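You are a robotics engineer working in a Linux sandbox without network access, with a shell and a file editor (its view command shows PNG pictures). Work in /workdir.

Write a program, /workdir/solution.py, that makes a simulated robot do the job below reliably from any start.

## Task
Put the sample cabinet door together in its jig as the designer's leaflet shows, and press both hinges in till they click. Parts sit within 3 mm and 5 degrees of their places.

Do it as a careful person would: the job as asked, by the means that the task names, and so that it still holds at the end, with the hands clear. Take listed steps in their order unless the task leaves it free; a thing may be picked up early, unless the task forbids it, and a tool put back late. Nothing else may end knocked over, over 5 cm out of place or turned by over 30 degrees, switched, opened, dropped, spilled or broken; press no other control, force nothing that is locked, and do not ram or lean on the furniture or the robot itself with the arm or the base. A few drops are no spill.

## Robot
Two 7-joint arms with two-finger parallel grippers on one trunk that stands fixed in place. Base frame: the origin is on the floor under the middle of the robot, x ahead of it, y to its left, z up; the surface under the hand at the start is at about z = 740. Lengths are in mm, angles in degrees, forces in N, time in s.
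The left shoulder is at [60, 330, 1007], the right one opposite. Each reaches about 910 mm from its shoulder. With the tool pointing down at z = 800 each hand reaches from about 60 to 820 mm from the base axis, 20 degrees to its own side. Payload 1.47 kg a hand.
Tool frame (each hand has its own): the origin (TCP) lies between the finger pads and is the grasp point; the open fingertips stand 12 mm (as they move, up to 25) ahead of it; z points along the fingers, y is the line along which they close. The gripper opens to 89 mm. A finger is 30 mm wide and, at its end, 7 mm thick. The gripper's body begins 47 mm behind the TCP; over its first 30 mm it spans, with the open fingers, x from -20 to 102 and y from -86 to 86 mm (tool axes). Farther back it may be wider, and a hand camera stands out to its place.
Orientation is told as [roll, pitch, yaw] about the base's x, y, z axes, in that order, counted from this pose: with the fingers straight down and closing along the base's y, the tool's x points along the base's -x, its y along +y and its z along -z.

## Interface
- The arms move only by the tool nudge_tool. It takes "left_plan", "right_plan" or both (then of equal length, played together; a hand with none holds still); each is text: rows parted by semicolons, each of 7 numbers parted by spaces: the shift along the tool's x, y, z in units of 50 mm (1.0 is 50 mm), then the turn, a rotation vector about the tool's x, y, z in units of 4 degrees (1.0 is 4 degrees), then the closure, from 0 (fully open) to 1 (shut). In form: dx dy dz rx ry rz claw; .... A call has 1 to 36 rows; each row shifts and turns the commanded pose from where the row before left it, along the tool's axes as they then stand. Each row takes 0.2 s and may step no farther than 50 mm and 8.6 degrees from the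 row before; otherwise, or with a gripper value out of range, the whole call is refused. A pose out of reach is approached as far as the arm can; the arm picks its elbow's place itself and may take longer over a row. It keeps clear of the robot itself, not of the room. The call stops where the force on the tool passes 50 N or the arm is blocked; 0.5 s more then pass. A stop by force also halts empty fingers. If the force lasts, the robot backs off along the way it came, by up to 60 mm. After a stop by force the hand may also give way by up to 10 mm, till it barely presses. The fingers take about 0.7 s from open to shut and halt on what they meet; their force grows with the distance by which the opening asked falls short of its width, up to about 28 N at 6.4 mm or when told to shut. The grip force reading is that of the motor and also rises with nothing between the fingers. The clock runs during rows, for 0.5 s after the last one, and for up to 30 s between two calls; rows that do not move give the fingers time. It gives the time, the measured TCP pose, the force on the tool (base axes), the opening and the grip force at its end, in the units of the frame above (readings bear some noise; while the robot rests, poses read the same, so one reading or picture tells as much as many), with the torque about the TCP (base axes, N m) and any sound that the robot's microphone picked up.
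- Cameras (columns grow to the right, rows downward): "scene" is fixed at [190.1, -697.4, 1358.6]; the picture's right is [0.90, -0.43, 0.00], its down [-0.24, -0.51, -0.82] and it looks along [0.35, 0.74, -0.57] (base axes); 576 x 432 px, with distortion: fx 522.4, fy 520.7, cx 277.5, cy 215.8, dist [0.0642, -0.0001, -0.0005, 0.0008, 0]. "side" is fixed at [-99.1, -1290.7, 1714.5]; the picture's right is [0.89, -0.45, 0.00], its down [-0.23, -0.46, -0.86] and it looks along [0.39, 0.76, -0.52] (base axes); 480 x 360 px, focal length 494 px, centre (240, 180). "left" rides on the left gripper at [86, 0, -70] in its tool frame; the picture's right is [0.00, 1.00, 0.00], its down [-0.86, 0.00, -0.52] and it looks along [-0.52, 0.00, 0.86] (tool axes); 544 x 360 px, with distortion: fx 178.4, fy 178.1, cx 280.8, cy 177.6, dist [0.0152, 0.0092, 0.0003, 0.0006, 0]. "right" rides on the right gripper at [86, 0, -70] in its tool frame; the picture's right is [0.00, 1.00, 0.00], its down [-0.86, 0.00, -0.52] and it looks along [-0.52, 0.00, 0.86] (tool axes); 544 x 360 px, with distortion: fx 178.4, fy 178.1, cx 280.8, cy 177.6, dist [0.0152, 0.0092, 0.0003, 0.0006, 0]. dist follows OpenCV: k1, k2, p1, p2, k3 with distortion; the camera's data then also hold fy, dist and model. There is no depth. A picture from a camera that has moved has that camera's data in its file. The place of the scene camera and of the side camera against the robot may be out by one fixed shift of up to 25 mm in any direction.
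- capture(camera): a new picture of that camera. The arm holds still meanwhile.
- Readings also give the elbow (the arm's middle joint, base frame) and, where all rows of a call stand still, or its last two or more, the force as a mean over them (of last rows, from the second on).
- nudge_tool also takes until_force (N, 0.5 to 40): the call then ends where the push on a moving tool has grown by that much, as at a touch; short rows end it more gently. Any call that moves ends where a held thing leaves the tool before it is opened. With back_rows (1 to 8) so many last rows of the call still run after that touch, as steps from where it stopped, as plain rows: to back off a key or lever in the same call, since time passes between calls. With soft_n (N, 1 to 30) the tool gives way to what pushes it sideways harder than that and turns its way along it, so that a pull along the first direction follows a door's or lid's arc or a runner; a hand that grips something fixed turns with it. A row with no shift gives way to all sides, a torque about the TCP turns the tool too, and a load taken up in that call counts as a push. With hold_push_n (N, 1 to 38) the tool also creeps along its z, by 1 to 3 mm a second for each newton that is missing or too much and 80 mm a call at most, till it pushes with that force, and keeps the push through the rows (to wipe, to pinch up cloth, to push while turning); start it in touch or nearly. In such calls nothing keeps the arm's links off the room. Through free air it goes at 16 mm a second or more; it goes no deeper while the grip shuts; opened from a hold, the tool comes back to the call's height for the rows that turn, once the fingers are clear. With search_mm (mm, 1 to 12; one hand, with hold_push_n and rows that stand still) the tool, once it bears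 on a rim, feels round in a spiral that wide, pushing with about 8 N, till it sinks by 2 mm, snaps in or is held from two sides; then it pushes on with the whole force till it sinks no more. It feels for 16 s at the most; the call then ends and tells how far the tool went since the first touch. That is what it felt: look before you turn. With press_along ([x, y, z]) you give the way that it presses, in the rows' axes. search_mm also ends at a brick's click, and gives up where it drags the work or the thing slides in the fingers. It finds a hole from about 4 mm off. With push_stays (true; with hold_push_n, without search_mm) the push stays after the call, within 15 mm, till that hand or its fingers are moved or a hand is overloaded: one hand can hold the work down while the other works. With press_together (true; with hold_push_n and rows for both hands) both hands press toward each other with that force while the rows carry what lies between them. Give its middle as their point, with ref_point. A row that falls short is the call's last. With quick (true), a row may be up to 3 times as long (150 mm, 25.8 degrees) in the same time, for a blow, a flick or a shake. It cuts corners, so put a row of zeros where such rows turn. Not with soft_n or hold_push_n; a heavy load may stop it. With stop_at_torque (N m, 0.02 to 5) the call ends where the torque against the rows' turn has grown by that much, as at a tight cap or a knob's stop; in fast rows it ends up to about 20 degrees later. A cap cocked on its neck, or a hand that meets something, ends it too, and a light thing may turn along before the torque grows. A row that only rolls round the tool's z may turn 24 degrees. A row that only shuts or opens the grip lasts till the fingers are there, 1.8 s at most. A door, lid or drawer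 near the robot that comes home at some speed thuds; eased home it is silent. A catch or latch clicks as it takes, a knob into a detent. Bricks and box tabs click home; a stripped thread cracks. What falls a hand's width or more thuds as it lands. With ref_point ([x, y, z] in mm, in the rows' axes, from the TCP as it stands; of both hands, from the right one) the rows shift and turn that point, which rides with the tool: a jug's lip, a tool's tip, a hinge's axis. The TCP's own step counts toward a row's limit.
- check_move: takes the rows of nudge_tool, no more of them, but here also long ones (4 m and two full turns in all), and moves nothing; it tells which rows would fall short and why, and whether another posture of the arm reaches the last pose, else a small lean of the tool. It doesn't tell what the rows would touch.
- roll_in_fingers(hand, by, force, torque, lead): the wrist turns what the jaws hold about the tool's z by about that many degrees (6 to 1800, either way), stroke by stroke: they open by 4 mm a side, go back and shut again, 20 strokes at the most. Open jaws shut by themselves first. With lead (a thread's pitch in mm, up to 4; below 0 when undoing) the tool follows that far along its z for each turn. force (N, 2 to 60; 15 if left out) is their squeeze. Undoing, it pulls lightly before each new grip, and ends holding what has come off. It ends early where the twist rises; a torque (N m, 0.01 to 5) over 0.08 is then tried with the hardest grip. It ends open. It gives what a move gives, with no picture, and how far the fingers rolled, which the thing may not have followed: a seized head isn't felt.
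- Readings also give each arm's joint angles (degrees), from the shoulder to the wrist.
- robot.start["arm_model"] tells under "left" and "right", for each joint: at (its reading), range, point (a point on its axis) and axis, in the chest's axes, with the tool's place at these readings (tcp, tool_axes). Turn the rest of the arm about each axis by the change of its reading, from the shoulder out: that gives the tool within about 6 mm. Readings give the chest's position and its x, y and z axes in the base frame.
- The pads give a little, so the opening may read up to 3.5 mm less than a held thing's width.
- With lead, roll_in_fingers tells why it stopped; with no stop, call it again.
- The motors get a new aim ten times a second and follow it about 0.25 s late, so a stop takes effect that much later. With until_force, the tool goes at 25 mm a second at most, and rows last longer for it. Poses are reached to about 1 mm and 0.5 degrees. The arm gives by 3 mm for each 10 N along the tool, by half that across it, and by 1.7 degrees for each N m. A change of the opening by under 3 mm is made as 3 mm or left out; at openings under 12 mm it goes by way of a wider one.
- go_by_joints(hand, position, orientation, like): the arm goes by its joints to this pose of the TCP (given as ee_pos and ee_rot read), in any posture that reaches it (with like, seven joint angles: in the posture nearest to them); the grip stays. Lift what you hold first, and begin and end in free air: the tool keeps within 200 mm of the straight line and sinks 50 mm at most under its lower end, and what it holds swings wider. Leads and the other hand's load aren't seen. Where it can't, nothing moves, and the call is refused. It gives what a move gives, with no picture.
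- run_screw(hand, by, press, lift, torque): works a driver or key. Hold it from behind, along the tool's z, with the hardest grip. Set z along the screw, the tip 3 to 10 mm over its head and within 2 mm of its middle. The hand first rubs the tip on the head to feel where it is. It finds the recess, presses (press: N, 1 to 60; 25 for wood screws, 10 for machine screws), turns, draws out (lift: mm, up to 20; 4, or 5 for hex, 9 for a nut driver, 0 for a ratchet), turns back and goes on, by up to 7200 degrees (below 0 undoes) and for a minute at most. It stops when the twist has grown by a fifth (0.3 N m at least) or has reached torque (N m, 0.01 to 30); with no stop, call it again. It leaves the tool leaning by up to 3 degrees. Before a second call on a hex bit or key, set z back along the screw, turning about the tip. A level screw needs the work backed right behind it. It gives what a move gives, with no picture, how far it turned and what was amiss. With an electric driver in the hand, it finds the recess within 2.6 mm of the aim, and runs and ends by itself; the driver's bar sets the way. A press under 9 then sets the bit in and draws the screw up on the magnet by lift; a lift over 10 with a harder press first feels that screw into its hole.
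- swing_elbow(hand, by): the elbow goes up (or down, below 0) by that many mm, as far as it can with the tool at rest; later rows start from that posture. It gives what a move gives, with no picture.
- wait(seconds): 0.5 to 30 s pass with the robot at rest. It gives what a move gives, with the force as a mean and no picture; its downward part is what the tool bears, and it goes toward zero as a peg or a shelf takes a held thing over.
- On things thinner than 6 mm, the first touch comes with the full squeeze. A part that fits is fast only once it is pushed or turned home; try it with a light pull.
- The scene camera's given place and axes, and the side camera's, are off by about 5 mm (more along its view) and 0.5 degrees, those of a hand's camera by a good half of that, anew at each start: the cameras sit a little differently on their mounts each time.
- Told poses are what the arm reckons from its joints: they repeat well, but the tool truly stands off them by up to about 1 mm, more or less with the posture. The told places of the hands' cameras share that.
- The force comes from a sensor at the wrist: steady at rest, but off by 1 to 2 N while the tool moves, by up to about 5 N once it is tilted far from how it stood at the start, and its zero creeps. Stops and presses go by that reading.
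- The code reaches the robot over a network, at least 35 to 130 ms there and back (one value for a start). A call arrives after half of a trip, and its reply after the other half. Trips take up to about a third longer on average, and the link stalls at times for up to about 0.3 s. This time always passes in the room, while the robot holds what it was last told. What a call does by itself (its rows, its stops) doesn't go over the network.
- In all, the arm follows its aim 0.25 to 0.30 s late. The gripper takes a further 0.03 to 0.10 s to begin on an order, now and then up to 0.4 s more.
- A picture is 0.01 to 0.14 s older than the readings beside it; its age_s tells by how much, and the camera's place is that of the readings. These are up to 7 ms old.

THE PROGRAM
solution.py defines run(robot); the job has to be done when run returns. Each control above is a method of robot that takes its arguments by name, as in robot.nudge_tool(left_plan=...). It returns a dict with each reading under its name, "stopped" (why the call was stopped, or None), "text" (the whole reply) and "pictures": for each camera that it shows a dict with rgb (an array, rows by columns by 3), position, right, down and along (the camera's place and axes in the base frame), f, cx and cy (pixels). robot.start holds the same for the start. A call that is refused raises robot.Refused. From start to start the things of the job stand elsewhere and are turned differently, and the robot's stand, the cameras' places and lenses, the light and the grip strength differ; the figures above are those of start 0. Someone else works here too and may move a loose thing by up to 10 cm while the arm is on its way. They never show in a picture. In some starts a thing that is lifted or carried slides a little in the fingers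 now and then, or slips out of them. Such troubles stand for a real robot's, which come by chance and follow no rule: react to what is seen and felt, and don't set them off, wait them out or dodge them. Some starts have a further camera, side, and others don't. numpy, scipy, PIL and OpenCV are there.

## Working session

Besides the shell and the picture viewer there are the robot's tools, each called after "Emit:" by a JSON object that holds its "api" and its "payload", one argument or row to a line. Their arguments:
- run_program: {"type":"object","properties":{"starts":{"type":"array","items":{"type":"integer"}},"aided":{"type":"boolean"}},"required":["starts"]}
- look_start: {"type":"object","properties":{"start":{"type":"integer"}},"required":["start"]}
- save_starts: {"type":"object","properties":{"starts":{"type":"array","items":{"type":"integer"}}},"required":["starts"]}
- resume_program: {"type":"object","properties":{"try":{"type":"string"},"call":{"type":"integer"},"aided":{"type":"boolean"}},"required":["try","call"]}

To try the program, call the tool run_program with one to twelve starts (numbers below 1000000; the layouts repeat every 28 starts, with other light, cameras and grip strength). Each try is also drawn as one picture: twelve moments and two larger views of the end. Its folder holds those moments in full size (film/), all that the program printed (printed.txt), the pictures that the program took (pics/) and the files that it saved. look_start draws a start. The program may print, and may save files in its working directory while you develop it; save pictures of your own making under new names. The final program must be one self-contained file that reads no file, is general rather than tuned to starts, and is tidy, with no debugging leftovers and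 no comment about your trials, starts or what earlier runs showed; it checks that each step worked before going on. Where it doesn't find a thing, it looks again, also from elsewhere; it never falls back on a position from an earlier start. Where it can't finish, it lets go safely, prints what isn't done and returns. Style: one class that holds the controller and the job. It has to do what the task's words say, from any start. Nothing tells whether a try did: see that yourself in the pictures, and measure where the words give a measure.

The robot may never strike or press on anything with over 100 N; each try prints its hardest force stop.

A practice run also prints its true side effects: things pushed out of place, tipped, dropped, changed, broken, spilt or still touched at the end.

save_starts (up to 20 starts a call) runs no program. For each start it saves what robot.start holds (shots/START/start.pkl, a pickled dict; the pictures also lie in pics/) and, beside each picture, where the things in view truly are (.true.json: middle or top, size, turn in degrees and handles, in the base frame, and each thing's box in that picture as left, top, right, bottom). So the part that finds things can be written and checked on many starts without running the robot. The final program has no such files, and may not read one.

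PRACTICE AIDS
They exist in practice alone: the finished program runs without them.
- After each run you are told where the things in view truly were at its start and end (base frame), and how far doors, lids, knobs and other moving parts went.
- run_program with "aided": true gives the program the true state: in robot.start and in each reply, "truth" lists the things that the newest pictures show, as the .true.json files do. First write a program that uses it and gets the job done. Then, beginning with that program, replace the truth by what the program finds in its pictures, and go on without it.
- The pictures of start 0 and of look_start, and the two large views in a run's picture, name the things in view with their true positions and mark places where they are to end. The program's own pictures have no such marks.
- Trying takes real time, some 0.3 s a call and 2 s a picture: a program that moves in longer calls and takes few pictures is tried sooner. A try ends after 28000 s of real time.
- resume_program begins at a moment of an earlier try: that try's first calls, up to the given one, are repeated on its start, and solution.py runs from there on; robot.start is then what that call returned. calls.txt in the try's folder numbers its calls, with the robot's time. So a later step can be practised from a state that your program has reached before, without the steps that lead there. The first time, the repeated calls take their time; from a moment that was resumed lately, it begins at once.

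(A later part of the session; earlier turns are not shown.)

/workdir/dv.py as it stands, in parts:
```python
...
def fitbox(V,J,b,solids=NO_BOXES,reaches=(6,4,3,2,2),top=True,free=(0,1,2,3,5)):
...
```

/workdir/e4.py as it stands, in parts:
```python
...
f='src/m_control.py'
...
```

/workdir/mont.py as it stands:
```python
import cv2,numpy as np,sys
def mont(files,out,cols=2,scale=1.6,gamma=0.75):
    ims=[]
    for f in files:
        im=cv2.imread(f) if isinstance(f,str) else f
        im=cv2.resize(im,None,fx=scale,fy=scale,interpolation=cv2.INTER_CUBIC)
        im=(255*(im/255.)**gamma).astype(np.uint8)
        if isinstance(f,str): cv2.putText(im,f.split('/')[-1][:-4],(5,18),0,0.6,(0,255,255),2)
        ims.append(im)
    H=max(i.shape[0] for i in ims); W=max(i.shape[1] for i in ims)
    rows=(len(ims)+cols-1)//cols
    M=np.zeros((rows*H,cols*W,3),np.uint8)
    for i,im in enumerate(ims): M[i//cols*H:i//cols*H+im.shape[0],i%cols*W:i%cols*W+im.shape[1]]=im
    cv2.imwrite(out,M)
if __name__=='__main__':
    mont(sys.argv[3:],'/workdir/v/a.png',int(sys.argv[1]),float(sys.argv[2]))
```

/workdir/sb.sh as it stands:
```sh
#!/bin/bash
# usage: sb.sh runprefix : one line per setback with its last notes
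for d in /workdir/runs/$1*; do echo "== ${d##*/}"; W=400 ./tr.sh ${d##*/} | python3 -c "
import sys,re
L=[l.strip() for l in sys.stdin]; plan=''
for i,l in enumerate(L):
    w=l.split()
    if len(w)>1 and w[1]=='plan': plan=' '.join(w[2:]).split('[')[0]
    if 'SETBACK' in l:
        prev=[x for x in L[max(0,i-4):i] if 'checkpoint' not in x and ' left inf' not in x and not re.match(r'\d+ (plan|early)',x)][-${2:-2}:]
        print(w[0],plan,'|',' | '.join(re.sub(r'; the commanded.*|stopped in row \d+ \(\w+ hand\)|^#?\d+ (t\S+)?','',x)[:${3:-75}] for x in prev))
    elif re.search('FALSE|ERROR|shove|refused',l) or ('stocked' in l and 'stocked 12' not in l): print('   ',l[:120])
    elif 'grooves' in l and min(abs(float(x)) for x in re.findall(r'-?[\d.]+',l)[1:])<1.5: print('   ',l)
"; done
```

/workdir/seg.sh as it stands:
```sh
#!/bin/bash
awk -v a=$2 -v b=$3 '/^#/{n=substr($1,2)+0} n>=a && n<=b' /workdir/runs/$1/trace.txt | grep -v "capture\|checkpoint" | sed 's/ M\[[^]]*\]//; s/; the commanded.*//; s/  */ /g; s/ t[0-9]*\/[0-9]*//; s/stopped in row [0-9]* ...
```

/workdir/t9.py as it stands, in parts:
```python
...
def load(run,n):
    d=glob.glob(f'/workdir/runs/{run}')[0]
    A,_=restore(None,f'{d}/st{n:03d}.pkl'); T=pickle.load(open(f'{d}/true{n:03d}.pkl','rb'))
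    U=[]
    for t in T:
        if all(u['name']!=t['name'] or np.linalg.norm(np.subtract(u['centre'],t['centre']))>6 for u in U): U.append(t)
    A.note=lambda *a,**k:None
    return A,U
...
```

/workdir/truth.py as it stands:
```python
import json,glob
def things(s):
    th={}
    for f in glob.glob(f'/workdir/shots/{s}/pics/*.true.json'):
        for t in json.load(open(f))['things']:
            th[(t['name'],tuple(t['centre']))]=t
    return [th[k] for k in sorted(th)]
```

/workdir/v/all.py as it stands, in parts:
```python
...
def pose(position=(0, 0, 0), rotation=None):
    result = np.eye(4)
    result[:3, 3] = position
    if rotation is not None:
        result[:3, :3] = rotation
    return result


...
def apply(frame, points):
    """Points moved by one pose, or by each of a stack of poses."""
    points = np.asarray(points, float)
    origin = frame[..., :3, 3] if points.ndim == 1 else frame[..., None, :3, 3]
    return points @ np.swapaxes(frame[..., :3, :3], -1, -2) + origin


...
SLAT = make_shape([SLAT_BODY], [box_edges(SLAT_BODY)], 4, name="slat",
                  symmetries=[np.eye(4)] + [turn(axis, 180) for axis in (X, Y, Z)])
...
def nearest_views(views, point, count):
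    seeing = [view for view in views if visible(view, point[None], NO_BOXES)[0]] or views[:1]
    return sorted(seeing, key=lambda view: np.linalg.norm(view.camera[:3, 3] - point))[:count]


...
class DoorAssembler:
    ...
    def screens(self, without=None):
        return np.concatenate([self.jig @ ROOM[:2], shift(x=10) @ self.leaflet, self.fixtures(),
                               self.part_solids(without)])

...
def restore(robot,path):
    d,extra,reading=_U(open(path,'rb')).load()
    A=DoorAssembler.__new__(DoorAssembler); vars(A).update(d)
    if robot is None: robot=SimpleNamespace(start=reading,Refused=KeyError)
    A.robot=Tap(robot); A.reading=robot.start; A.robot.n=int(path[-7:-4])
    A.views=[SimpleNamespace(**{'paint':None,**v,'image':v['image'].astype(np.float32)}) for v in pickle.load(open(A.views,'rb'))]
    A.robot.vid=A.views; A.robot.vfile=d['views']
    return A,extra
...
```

```bash
cd /workdir && cat dv.py ed.py t9.py tr.sh; ls runs | tail -15; ls runs/028_start42 | head -80 | tr '\n' ' '
```

```text
# dev helpers: exec'd after src
import glob,pickle,json,time
_src=''.join(open(f).read() for f in sorted(glob.glob('/workdir/src/*.py'))); _src+=open('/workdir/dev/log.py').read(); open('/workdir/v/all.py','w').write(_src); exec(compile(_src,'/workdir/v/all.py','exec'))
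from truth import things
from mont import mont
np.set_printoptions(suppress=True,precision=2,linewidth=170,legacy='1.25')
def loadviews(p):
    V=[]
    for d in pickle.load(open(p,'rb')):
        v=SimpleNamespace(**{'paint':None,**d}); v.image=v.image.astype(np.float32); V.append(v)
    return V
def canvas(v,s=2):
    im=cv2.resize(np.clip(v.image[...,::-1]*1.15,0,255).astype(np.uint8),None,fx=s,fy=s,interpolation=cv2.INTER_CUBIC)
    return im
def dots(im,v,pts,s=2,col=(0,0,255),r=0):
    for p in project(v,pts):
        q=(p+.5)*s-.5
        if 0<=q[0]<im.shape[1]-1 and 0<=q[1]<im.shape[0]-1:
            if r: cv2.circle(im,(int(round(q[0])),int(round(q[1]))),r,col,-1)
            else: im[int(round(q[1])),int(round(q[0]))]=col
def drawshape(im,v,shape,T,s=2,col=(0,0,255),solids=NO_BOXES,r=1):
    p,_=shape.outline(apply(inverse(T),v.camera[:3,3])); p=apply(T,p)
    dots(im,v,p[visible(v,p,np.concatenate([solids,T@shape.screens]))],s,col,r)
def drawboxes(im,v,boxes,s=2,col=(0,0,255),sp=1.5):
    p,_=edge_samples(np.concatenate([box_edges(b) for b in boxes]),sp)
    dots(im,v,p[visible(v,p,np.array(boxes))],s,col)
def crop(im,v,pt,half,s):
    c=((project(v,np.array([pt],float))[0]+.5)*s).astype(int)
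    pad=cv2.copyMakeBorder(im,2000,2000,2000,2000,0)
    c=np.clip(c,-1500,3000)
    return pad[c[1]+2000-half:c[1]+2000+half,c[0]+2000-half:c[0]+2000+half]
def tile(ims,out='/workdir/v/a.png',cols=3): mont(ims,out,cols,1,1)
def fitbox(V,J,b,solids=NO_BOXES,reaches=(6,4,3,2,2),top=True,free=(0,1,2,3,5)):
    b=np.array(b,float)
    def samp(b):
        B=box(b[0:2],b[2:4],b[4:6]); E=box_edges(B,top)
        return B,E
    for reach in reaches:
        B,E=samp(b); cnt=[max(1,round(np.linalg.norm(e[1]-e[0])/2.5)) for e in E]
        def pts(b):
            E=samp(b)[1]
            return apply(J,np.concatenate([e[0]+((np.arange(c)+1.5)/(c+2))[:,None]*(e[1]-e[0]) for e,c in zip(E,cnt)]))
        T=np.concatenate([np.tile(unit(e[1]-e[0]),(c,1)) for e,c in zip(E,cnt)])@J[:3,:3].T
        P=pts(b); D=np.stack([(pts(b+0.01*np.eye(6)[k])-P)/0.01 for k in free],-1)
        rows=[]
        for v in V:
            m=visible(v,P,np.concatenate([solids,[J@B]]))
            if m.sum()<3: continue
            sl,o,w=edge_matches(v,P[m],T[m],reach)
            rows.append((np.einsum('ni,nik->nk',sl,D[m]),o,w))
        A,o,w=map(np.concatenate,zip(*rows))
        b[list(free)]+=robust_step(A,o,w,reach/2,np.zeros(len(free)),np.full(len(free),10.))
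    return b
class Fake:
    class Refused(Exception): pass
    def __init__(s,n): s.start=pickle.load(open(f'/workdir/shots/{n}/start.pkl','rb'))
def truejig(s):
    K=[t for t in things(s%28) if t['name']=='knob stile'][0]['centre']; return shift(K[0]+15,K[1],749)
import os
def dataset(s):
    c=f'/workdir/v/cache{s}.pkl'
    V=loadviews(sorted(glob.glob(f'/workdir/runs/0[01][089]_start{s}/views.pkl'))[-1])
    if not os.path.exists(c):
        for v in V: v.camera=v.tool@CAMERA_MOUNT
        pickle.dump(calibrate(V,JIG,truejig(s),NO_BOXES),open(c,'wb'))
    J,C=pickle.load(open(c,'rb'))
    for v in V: v.camera=v.tool@C[v.hand]
    return V,J,C
def truepose(t):
    return pose(t['centre'])@turn(Z,t['yaw'])
def zoomview(v,pt,half,s):
    """a view cropped round a point and enlarged; draw on it with s=1"""
    c=project(v,np.array([pt],float))[0]
    M=np.array([[s,0,half-s*c[0]],[0,s,half-s*c[1]]])
    w=SimpleNamespace(**vars(v)); w.image=cv2.warpAffine(v.image,M,(2*half,2*half),flags=cv2.INTER_CUBIC)
    w.focal=v.focal*s; w.centre=(v.centre-c)*s+half
    return w,canvas(w,1)
def balanced(s):
    R=sorted(glob.glob(f'/workdir/runs/0[01][09]_start{s}/cal.pkl'))
    if R:
        J,C,_,_=pickle.load(open(R[-1],'rb')); return loadviews(R[-1].replace('cal.pkl','views.pkl')),J,C
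    V,J,C=dataset(s)
    for h in HANDS:
        W=[v for v in V if v.hand==h]
        white=usual(colour_samples(W,apply(J,[(x,y,45) for x in (-8,8) for y in range(-190,191,10)]),J@JIG.solids))
        for v in W: v.image=v.image*(200/white).astype(np.float32)
    return V,J,C
def loadnote(p):
    d,pf,scr=pickle.load(open(p,'rb')); v=SimpleNamespace(**{'paint':None,**d}); v.image=v.image.astype(np.float32)
    return v,pf and _SH[pf[0]],pf and pf[1],scr
def sub(f,a,b,n=1):
    s=open(f).read(); assert a in s,(f,a); open(f,'w').write(s.replace(a,b,n))
def between(f,a,b,new):
    s=open(f).read(); i=s.index(a); j=s.index(b,i) if b else len(s); open(f,'w').write(s[:i]+new+s[j:])
exec(open('dv.py').read())
import sys
SH={'rail':RAIL,'slat':SLAT,'barrel':HINGE,'hinge stile':STILE}
def shape_of(t): return next(v for k,v in SH.items() if k in t['name'])
def load(run,n):
    d=glob.glob(f'/workdir/runs/{run}')[0]
    A,_=restore(None,f'{d}/st{n:03d}.pkl'); T=pickle.load(open(f'{d}/true{n:03d}.pkl','rb'))
    U=[]
    for t in T:
        if all(u['name']!=t['name'] or np.linalg.norm(np.subtract(u['centre'],t['centre']))>6 for u in U): U.append(t)
    A.note=lambda *a,**k:None
    return A,U
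def around(A,pt,n=6,half=200,s=None,draw=()):
    ims=[]
    for v in nearest_views(A.views,np.array(pt,float),n):
        d=np.linalg.norm(v.camera[:3,3]-pt); w,im=zoomview(v,pt,half,s or half/(110*v.focal[0]/d))
        for sh,T in draw: drawshape(im,w,sh,T,1,r=0)
        ims.append(im)
    return ims
if __name__=='__main__':
  for d in sorted(glob.glob('runs/023*')):
    last=None
    for f in sorted(glob.glob(d+'/st*.pkl'),key=lambda f:int(f.split('/st')[-1][:-4])):
        n=int(f.split('/st')[-1][:-4]); T=pickle.load(open(f'{d}/true{n:03d}.pkl','rb'))
        J=truejig(int(d.split('start')[1]))
        key=sorted({(t['name'][-4:],*(np.subtract(t['centre'],J[:3,3])).astype(int),t['yaw'],t['tilt']) for t in T if 'slat' in t['name'] and not (t['tilt'] in(0,1,180,179) and abs(abs(t['yaw'])-90)<2)})
        k2=[tuple(np.round(np.array(k[1:4])/10)) for k in key]
        if k2!=last and key: print(d[5:],n,[k[1:] for k in key])
        last=k2
#!/bin/bash
# usage: tr.sh rundir [fromcall] [tocall] : notes only, with call numbers
awk -v a=${2:-0} -v b=${3:-99999} '/^#/{n=substr($1,2)+0; if($0~/stopped|sound|heard/ && $0!~/changed by as much/ && n>=a && n<=b) print substr($0,1,12) substr($0,index($0," o")); next} n>=a && n<=b {print n, $0}' /workdir/runs/$1*/trace.txt | sed 's/   > //; s/  */ /g; s/\[ /[/g; s/array//g' | cut -c1-${W:-170}
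023_start35
023_start36
023_start37
023_start38
023_start39
024_start35
025_start35
026_start35
027_start35
028_start41
028_start42
028_start43
028_start44
028_start45
028_start46
calls.txt ck032.pkl ck094.pkl ck204.pkl ck247.pkl ck285.pkl ck337.pkl ck366.pkl ck427.pkl ck458.pkl ck488.pkl ck546.pkl ck577.pkl ck603.pkl ck732.pkl ck769.pkl ck790.pkl ck816.pkl ck853.pkl ck873.pkl ck916.pkl film film.png im000.npy im001.npy im002.npy im003.npy im004.npy im005.npy im006.npy im007.npy im008.npy im009.npy im010.npy im011.npy im012.npy im013.npy im014.npy im015.npy im016.npy im017.npy im018.npy im019.npy im020.npy im021.npy im022.npy im023.npy im024.npy im025.npy im026.npy im027.npy im028.npy im029.npy im030.npy im031.npy im032.npy im033.npy im034.npy im035.npy im036.npy im037.npy im038.npy im039.npy im040.npy im041.npy im042.npy im043.npy im044.npy im045.npy im046.npy im047.npy im048.npy im049.npy im050.npy im051.npy im052.npy im053.npy im054.npy im055.npy im056.npy 
```

```bash
cd /workdir && df -h . | tail -1; du -sh runs; cat > t7.py <<'E'
__name__='x'
exec(open('t9.py').read())
for s in (41,42,43,44,45,46):
    d=f'runs/028_start{s}'; n=min(int(f[-7:-4]) for f in glob.glob(d+'/st*.pkl'))
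    A,U=load(f'028_start{s}',n)
    B,_=restore(None,sorted(glob.glob(d+'/ck*.pkl'))[0])
    out=[]
    for p in B.parts:
        if p.shape is SLAT:
            t=min(U,key=lambda t:np.linalg.norm(t['centre']-p.pose[:3,3]))
            V=nearest_views(A.views,p.pose[:3,3],7)
            b=fitbox(V,p.pose,[-4,4,-73,73,-20,20],B.screens(p),reaches=(3,2,2),top=False,free=(0,1,2,3,4,5))
            c=apply(p.pose,(b[::2]+b[1::2])/2)
            print(s,t['name'][-10:],t.get('size'),'dims',b[1::2]-b[::2],'off',p.pose[:3,3]-t['centre'],'freeoff',c-t['centre'],p.pose[2,:3],p.signs[0])
E
python3 t7.py
```

```text
/dev/vda        252G  7.9G   74G  10% /
6.3G	runs
41 board slat [146.0, 8.0, 40.0] dims [  8.   146.38  39.94] off [ 1.03 -0.03 -0.5 ] freeoff [ 1.02  0.04 -0.53] [-0.01 -0.    1.  ] 1.0
41 board slat [146.0, 8.0, 40.0] dims [  8.22 146.8   39.93] off [ 1.09 -0.05 -0.67] freeoff [ 1.09  0.21 -0.71] [-0.01  0.    1.  ] -1.0
41 board slat [146.0, 8.0, 40.0] dims [  7.74 146.5   39.91] off [ 1.42  0.15 -0.67] freeoff [ 1.42  0.28 -0.71] [-0. -0.  1.] 1.0
41 board slat [146.0, 8.0, 40.0] dims [  8.21 146.63  39.92] off [ 1.59  0.06 -0.57] freeoff [ 1.61  0.33 -0.61] [0.01 0.   1.  ] -1.0
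41 board slat [146.0, 8.0, 40.0] dims [  8.3  146.56  39.83] off [ 1.58 -0.02 -0.27] freeoff [ 1.64  0.24 -0.35] [0.01 0.   1.  ] -1.0
41 board slat [146.0, 8.0, 40.0] dims [  6.06 146.44  40.28] off [ 1.46 -0.19  0.27] freeoff [ 0.9  -0.11  1.06] [ 0. -0.  1.] 1.0
42 board slat [146.0, 8.0, 40.0] dims [  7.88 145.65  40.07] off [-0.   -0.47 -0.76] freeoff [ 0.   -0.48 -0.73] [-0.01 -0.    1.  ] 1.0
42 board slat [146.0, 8.0, 40.0] dims [  8.4  146.85  39.9 ] off [ 0.03 -0.87 -0.9 ] freeoff [ 0.02 -0.41 -0.95] [-0.01  0.    1.  ] -1.0
42 board slat [146.0, 8.0, 40.0] dims [  7.77 146.04  39.95] off [ 0.27 -0.32 -1.36] freeoff [ 0.28 -0.33 -1.38] [-0. -0.  1.] 1.0
42 board slat [146.0, 8.0, 40.0] dims [  8.32 147.11  39.9 ] off [ 0.4  -0.69 -1.04] freeoff [ 0.42 -0.26 -1.09] [0. 0. 1.] -1.0
42 board slat [146.0, 8.0, 40.0] dims [  8.38 146.22  39.97] off [ 0.11 -0.59 -0.6 ] freeoff [ 0.11 -0.53 -0.61] [ 0. -0.  1.] -1.0
42 board slat [146.0, 8.0, 40.0] dims [  7.47 145.57  37.47] off [-0.13 -0.93 -0.57] freeoff [-0.49 -1.25  1.51] [ 0.   -0.01  1.  ] 1.0
43 board slat [146.0, 8.0, 40.0] dims [  7.84 146.12  39.94] off [-0.74 -0.65 -1.42] freeoff [-0.76 -0.57 -1.45] [-0.01  0.    1.  ] 1.0
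43 board slat [146.0, 8.0, 40.0] dims [  8.5 146.7  40. ] off [-0.5  -0.82 -1.4 ] freeoff [-0.46 -0.53 -1.4 ] [-0.01  0.    1.  ] -1.0
43 board slat [146.0, 8.0, 40.0] dims [  7.4  146.34  39.93] off [-0.31 -0.52 -1.53] freeoff [-0.33 -0.4  -1.57] [-0.  0.  1.] 1.0
43 board slat [146.0, 8.0, 40.0] dims [  8.23 146.74  39.89] off [-0.29 -0.7  -1.21] freeoff [-0.26 -0.39 -1.26] [-0.  0.  1.] -1.0
43 board slat [146.0, 8.0, 40.0] dims [  8.37 146.33  38.09] off [-0.39 -0.81 -0.69] freeoff [-0.39 -0.7   0.12] [ 0.01 -0.    1.  ] -1.0
43 board slat [146.0, 8.0, 40.0] dims [  8.06 145.5   38.2 ] off [-0.75 -0.92 -0.06] freeoff [-0.91 -1.2   1.1 ] [ 0.01 -0.01  1.  ] 1.0
44 board slat [146.0, 8.0, 40.0] dims [  7.76 145.87  38.83] off [ 0.28 -0.59  1.05] freeoff [ 0.32 -0.66  1.45] [-0.01 -0.01  1.  ] 1.0
44 board slat [146.0, 8.0, 40.0] dims [  8.17 146.43  37.53] off [ 0.43 -0.78  0.53] freeoff [ 0.46 -0.6   1.64] [-0.01  0.    1.  ] -1.0
44 board slat [146.0, 8.0, 40.0] dims [  7.75 145.87  38.46] off [ 0.44 -0.24  0.18] freeoff [ 0.45 -0.23  0.9 ] [-0.01 -0.    1.  ] 1.0
44 board slat [146.0, 8.0, 40.0] dims [  8.33 146.48  37.93] off [ 0.58 -0.32  0.46] freeoff [ 0.58 -0.15  1.39] [ 0. -0.  1.] -1.0
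44 board slat [146.0, 8.0, 40.0] dims [  8.27 146.07  37.77] off [ 0.37 -0.27  1.27] freeoff [ 0.36 -0.29  2.33] [0.01 0.   1.  ] -1.0
44 board slat [146.0, 8.0, 40.0] dims [  0.25 153.81  44.64] off [ 0.8   0.17 -0.01] freeoff [ 3.45  3.67 -1.73] [-0.01 -0.    1.  ] 1.0
45 board slat [146.0, 8.0, 40.0] dims [  8.01 145.81  38.43] off [ 0.41  0.24 -0.64] freeoff [0.43 0.21 0.14] [-0.01 -0.    1.  ] 1.0
45 board slat [146.0, 8.0, 40.0] dims [  8.66 146.47  39.97] off [ 0.35  0.21 -1.03] freeoff [ 0.4   0.4  -1.04] [-0.01  0.    1.  ] -1.0
45 board slat [146.0, 8.0, 40.0] dims [  7.92 145.53  39.97] off [ 0.67  0.43 -1.33] freeoff [ 0.68  0.35 -1.35] [0. 0. 1.] 1.0
45 board slat [146.0, 8.0, 40.0] dims [  8.51 146.62  41.85] off [ 0.63  0.07 -0.91] freeoff [ 0.67  0.28 -1.89] [0. 0. 1.] -1.0
45 board slat [146.0, 8.0, 40.0] dims [  8.5  146.    38.41] off [ 0.37  0.   -0.02] freeoff [ 0.38 -0.04  0.67] [0.01 0.   1.  ] -1.0
45 board slat [146.0, 8.0, 40.0] dims [  7.77 145.43  36.85] off [-0.08 -0.54  0.18] freeoff [-0.33 -0.86  2.18] [ 0. -0.  1.] 1.0
46 board slat [146.0, 8.0, 40.0] dims [  8.1  145.43  39.99] off [-0.04 -0.31 -0.23] freeoff [-0.03 -0.42 -0.24] [-0.01 -0.    1.  ] 1.0
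46 board slat [146.0, 8.0, 40.0] dims [  8.27 146.39  37.8 ] off [-0.04 -0.2   0.06] freeoff [-0.02 -0.18  1.07] [-0.01  0.    1.  ] -1.0
46 board slat [146.0, 8.0, 40.0] dims [  7.31 146.11  39.79] off [ 0.06 -0.   -0.39] freeoff [-0.   -0.01 -0.49] [-0.01  0.    1.  ] 1.0
46 board slat [146.0, 8.0, 40.0] dims [  8.27 149.67  39.74] off [ 0.03 -0.06 -0.59] freeoff [ 0.11  1.92 -0.71] [0. 0. 1.] -1.0
46 board slat [146.0, 8.0, 40.0] dims [  8.24 146.16  37.75] off [-0.38 -0.07  0.15] freeoff [-0.37 -0.07  1.11] [0. 0. 1.] -1.0
46 board slat [146.0, 8.0, 40.0] dims [  7.94 145.56  38.24] off [-0.61 -0.14  0.3 ] freeoff [-0.77 -0.26  1.4 ] [ 0.01 -0.01  1.  ] 1.0
```

```bash
cd /workdir && ./sb.sh 028; W=150 ./tr.sh 028_start42 603 740 | grep -v feel | head -70
```

```text
== 028_start41
300 left slat the teal slat of row 3 1.98  | pick 0 0.97 [-0.79 1.03 0.29] -0.17 | INJECT drop slat [140. 312. 80.]
    340 -- refused go_by_joints it found no way there; nothing moved
463 right hinge the right hinge 5.37  | grip2 0.93 [-2.22 0.14 2.36 0.01 0.59 0. ] T[0.4 -0.7 -3.7] tilt 2/0 | sight 0.93 147 [-0.1 0.03 0.35] 0.17
583 right hinge the right hinge 5.81  | grip1 1.05 [-0.99 -0.05 0.82 -0. 7.07 0. ] T[-0.6 1.6 -2.2] tilt 3/7 | sight 1.00 87 [0.32 -0.94 0.29] -0.03
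642 right hinge the right hinge 6.24  | pick 0 0.95 [-0.68 0.66 -0.26] -0.25 | INJECT drop hinge [193. -256. 74.]
== 028_start42
172 right rail the right end rail 8.50  | feel 11.40 17.77 [-2.4 0.2 11. ] [-4. 0.38] False | left 17.77
    250 shove rail [-0. -55. 0.] right
253  | grooves [5.25 -3.25] | shove rail [-0. -55. 0.] right
382 left slat the cream slat of row 1 7.62  | pick 0 0.93 [0.11 -0.02 0.3 ] 0.06 | INJECT drop slat [87. 126. 150.]
503 left slat the cream slat of row 2 3.25  | INJECT drop slat [77. 98. 169.] |  o22.1 heard: thud
689 left slat the cream slat of row 3 12.20  | feel 13.36 15.53 [-0.7 -0.1 3.3] [-4. 2.38] False | left 15.53
== 028_start43
243 left slat the teal slat of row 2 1.65  | INJECT drop slat [32. 275. 202.] |  o21.8 heard: thud
299 left slat the cream slat of row 2 1.70  | pick 0 0.92 [0.11 -0.81 0.75] -0.06 | INJECT drop slat [85. 309. 80.]
434 left slat the teal slat of row 3 14.57  | pick 40.00 0.85 [1. -0.46 -0.82] -0.34 | pick 0 0.88 [0.65 -0.16 0.31] -0.36
496 left slat the teal slat of row 3 9.85  | grip1 0.70 [-0.54 0.26 0.2 0.04 0.09 0.24] T[0.3 -0.1 -0.1] tilt 4/0 | sight 0.50 53 [0.19 -0.73 -0.1 ] -0.02
== 028_start44
53 right rail the middle rail 2.30  | INJECT drop rail [-92. -161. 125.] |  n o59.1 heard: thud
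    84 FALSE slat [485. 280. 765.] 3.71
    102 -- refused go_by_joints it found no way there; nothing moved
153 right rail the left end rail 2.61  | INJECT drop rail [40. 125. 177.] |  o59.1 heard: thud
    190 FALSE slat [485. 280. 765.] 4.21
267 right rail the left end rail 2.99  | left 0.44 | seated 0.27
    715 -- refused go_by_joints it found no way there; nothing moved
720 right hinge the right hinge 3.03  | left 6.49 | -- refused go_by_joints it found no way there; nothing moved
803 right hinge the right hinge 5.83  | grip2 0.47 [-0.04 0.04 5.36 0. -0.33 -0. ] T[0.9 -2.7 -6.6] tilt 180/0 | sight 0.97 116 [-0.62 2.79 0.43] 0.05
913 right hinge the right hinge 2.99  | feel -0.80 5.58 [-0.2 -0.5 9.3] [0. 0.] False | left 5.58
== 028_start45
    30 stocked 11 12s
129 right rail the middle rail 4.44  | pick 0 0.97 [-0.18 -0.13 0.28] -0.02 | INJECT drop rail [8. -0. 120.]
213 left slat the teal slat of row 1 5.04  | INJECT drop slat [-137. 182. 181.] |  o22.1 heard: thud
    484 shove slat [-15. -25.98 0. ] left
487 left slat the teal slat of row 3 34.96  | shove slat [-15. -25.98 0. ] left
== 028_start46
100 right rail the right end rail 2.40  | pick 0 0.92 [0.79 0.17 0.33] -0.03 | INJECT drop rail [151. -432. 67.]
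244 left slat the teal slat of row 1 4.92  | pick 0 0.92 [1. -0.08 -1.18] -0.16 | INJECT drop slat [141. 307. 80.]
536 right hinge the right hinge 8.18  | grip1 0.49 [-0.4 0.18 -0.69 -0.02 -1.76 -0. ] T[0.8 -0.9 1.2] tilt 1/2 | sight 0.96 152 [0.41 -0.06 0.39] 0.13
600 right hinge the right hinge 7.19  | grip2 0.76 [-0.85 0.05 -0.99 -0. 0.33 0. ] T[-0.1 0.2 0.7] tilt 1/1 | sight 0.95 156 [0.07 -0.11 0.39] 0.16
649 right hinge the right hinge 6.12  | pick 40.00 0.99 [-0.18 -0.3 0. ] 0.12 | pick 0 0.49 [-0.18 -0.3 0. ] 0.12
603 seated 0.93
603 == checkpoint 603 ['the cream slat of row 3']
603 plan left slat the cream slat of row 3 12.20 [2.1 2.12 7.98] 20 40.00 [1. -0. 0. -21.99 0. 0. ] [-1. -1.]
607 pick 40.00 0.98 [0.4 0.05 -1.98] -0.21
609 pick 0 0.96 [0.76 -0.11 -1.77] -0.20
617 grip1 0.92 [1.4 -1. 0.2 0.37 0.03 -1.17] T[-2.1 -0.8 -0.3] tilt 178/1
617 sight 0.73 49 [0.23 -0.55 0.01] 0.02
619 grip1 0.89 [0.04 -0.08 -0.02 0.1 0.04 0.01] T[-2.2 -0.9 -0.4] tilt 178/0
619 sight 0.74 113 [0.01 -0.62 0.21] 0.04
625 grip1 0.90 [0.02 0.02 0. -0.03 0.04 -0.11] T[-2.1 -0.1 -0.2] tilt 178/1
631 grip1 0.91 [-0.07 0.12 0.02 -0.04 0.05 -0.03] T[-1.9 -1. 0.6] tilt 178/1
637 grip1 0.86 [0.01 -0. 0. 0.03 0.04 0.01] T[-2. -0.6 0.1] tilt 178/1
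643 grip1 0.86 [-0.26 1.46 -0.01 -0.01 0.03 -0.43] T[-2.1 0.9 -0.2] tilt 178/1
648 grip1 0.87 [0.26 -1.43 -0.02 0.03 0.03 0.45] T[-2.4 -0.1 0.5] tilt 178/1
654 grip1 0.91 [0.01 0.02 0.02 -0.03 0.04 0.03] T[-2.5 -0.5 -0.1] tilt 178/1
659 grip1 0.90 [-0.04 0.02 0.01 -0.02 0.03 -0.01] T[-1.6 -0.3 0.7] tilt 178/1
665 grip1 0.87 [0.05 -0.11 0. -0.02 0.04 0.1 ] T[-1.5 -1.1 0. ] tilt 178/0
672 grip1 0.83 [0. 0. -0.06 0.08 0.03 -0.03] T[-2. -0.5 0.2] tilt 179/0
678 grip1 0.90 [-0. 0.04 -0.01 0.03 0.03 -0.05] T[-1.7 -0.4 0.1] tilt 179/0
682 left 15.53
689 SETBACK
732 jig moved [0.1 -0.07 -0.12 0. -0. 0. ] [0.8 0.8]
732 == checkpoint 732 stock
732 in seat the cream slat of row 3 0.64
732 stock [('hinge stile', ([495., -30., 771.]), ([0., 0.])), ('slat', ([713., 65., 752.]), ([-13., -13.])), ('hinge', ([725., -392., 755.]), ([0., 0.
732 stocked 12 0s
732 == checkpoint 732 ['the cream slat of row 3']
732 early slat 10.99 10.99
732 plan left slat the cream slat of row 3 10.99 [2.1 0.89 8. ] 20 40.00 [1. -0. -0. -21.99 0. -0. ] [-13. -13.]
739 pick 40.00 1.00 [0.15 -0.33 -1.17] 0.08
```

```bash
cd /workdir && cat runs/02[38]*/trace.txt | grep -o "heard.*" | cut -c1-60 | sort | uniq -c; ./seg.sh 028_start46 640 660 | cut -c1-220; ls runs/028_start46/n64*.jpg
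```

```text
     14 heard: snap
     12 heard: thud
      4 heard: thud stopped (left hand): the held thing left the too
      1 heard: thud, thud
#640 go_by left p[330.1, 260.6, 1160.7] F[0.1, -0.1, 0.3] o88.4 [ 14 -35 0 116 0 98 104] dq 0
#641 nudge right p[329.9, -259.8, 1159.8] F[0.1, 0.0, -0.6] o36.6
#642 go_by right p[509.5, -303.0, 1039.1] F[-0.1, 0.1, -0.7] o36.6 [ 8 -6 -2 112 -7 74 10] dq 2
#643 go_by right p[610.8, -371.6, 847.6] F[0.1, 0.4, -0.5] o36.6 [ -1 23 0 108 -13 49 -86] dq 0
 > pick 40.00 0.99 [-0.18 -0.3 0. ] 0.12
#645 nudge right u6 p[611.3, -378.4, 808.6] F[0.2, 0.3, -0.2] o36.6
 > pick 0 0.49 [-0.18 -0.3 0. ] 0.12
#647 nudge right u6 p[611.6, -385.4, 770.1] F[-0.2, 0.2, -0.3] o36.6
#648 nudge right p[611.6, -385.1, 770.0] F[-0.4, 0.0, -0.2] o0.0
#649 nudge right p[611.6, -385.1, 770.0] F[0.0, 0.3, -0.2] o36.6
 > left inf
 > SETBACK
#650 nudge right p[482.7, -386.6, 899.2] F[0.5, 0.3, -0.6] o36.6
#651 nudge right p[482.5, -386.4, 899.1] F[0.8, 0.3, -0.6] o88.4
#652 go_by right p[571.6, -384.0, 1035.9] F[0.5, -0.1, -0.9] o88.4 [ -3 7 1 97 -10 76 -124] dq 4
#653 go_by right p[614.1, -111.2, 950.9] F[0.0, 0.2, -0.5] o88.4 [ 22 25 0 86 0 69 -128] dq 0
#655 nudge right p[613.7, -110.2, 990.3] F[0.3, 0.0, -1.0] o88.4
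#656 go_by right p[603.8, -319.9, 950.0] F[0.0, -0.2, -0.4] o88.4 [ 1 15 0 101 0 64 -149] dq 0
#658 go_by right p[404.4, -290.7, 950.6] F[0.0, 0.0, -0.6] o88.4 [ 7 -23 -1 142 0 61 -143] dq 1
#660 go_by right p[522.2, -320.1, 950.6] F[0.1, 0.2, -0.9] o88.4 [ 2 0 -1 120 0 60 -109] dq 1
runs/028_start46/n644_pick.jpg
runs/028_start46/n646_pick.jpg
```

```bash
cd /workdir && python3 mont.py 2 0.7 runs/028_start46/n644_pick.jpg runs/028_start46/n646_pick.jpg; ls v/a.png
```

```text
v/a.png
```

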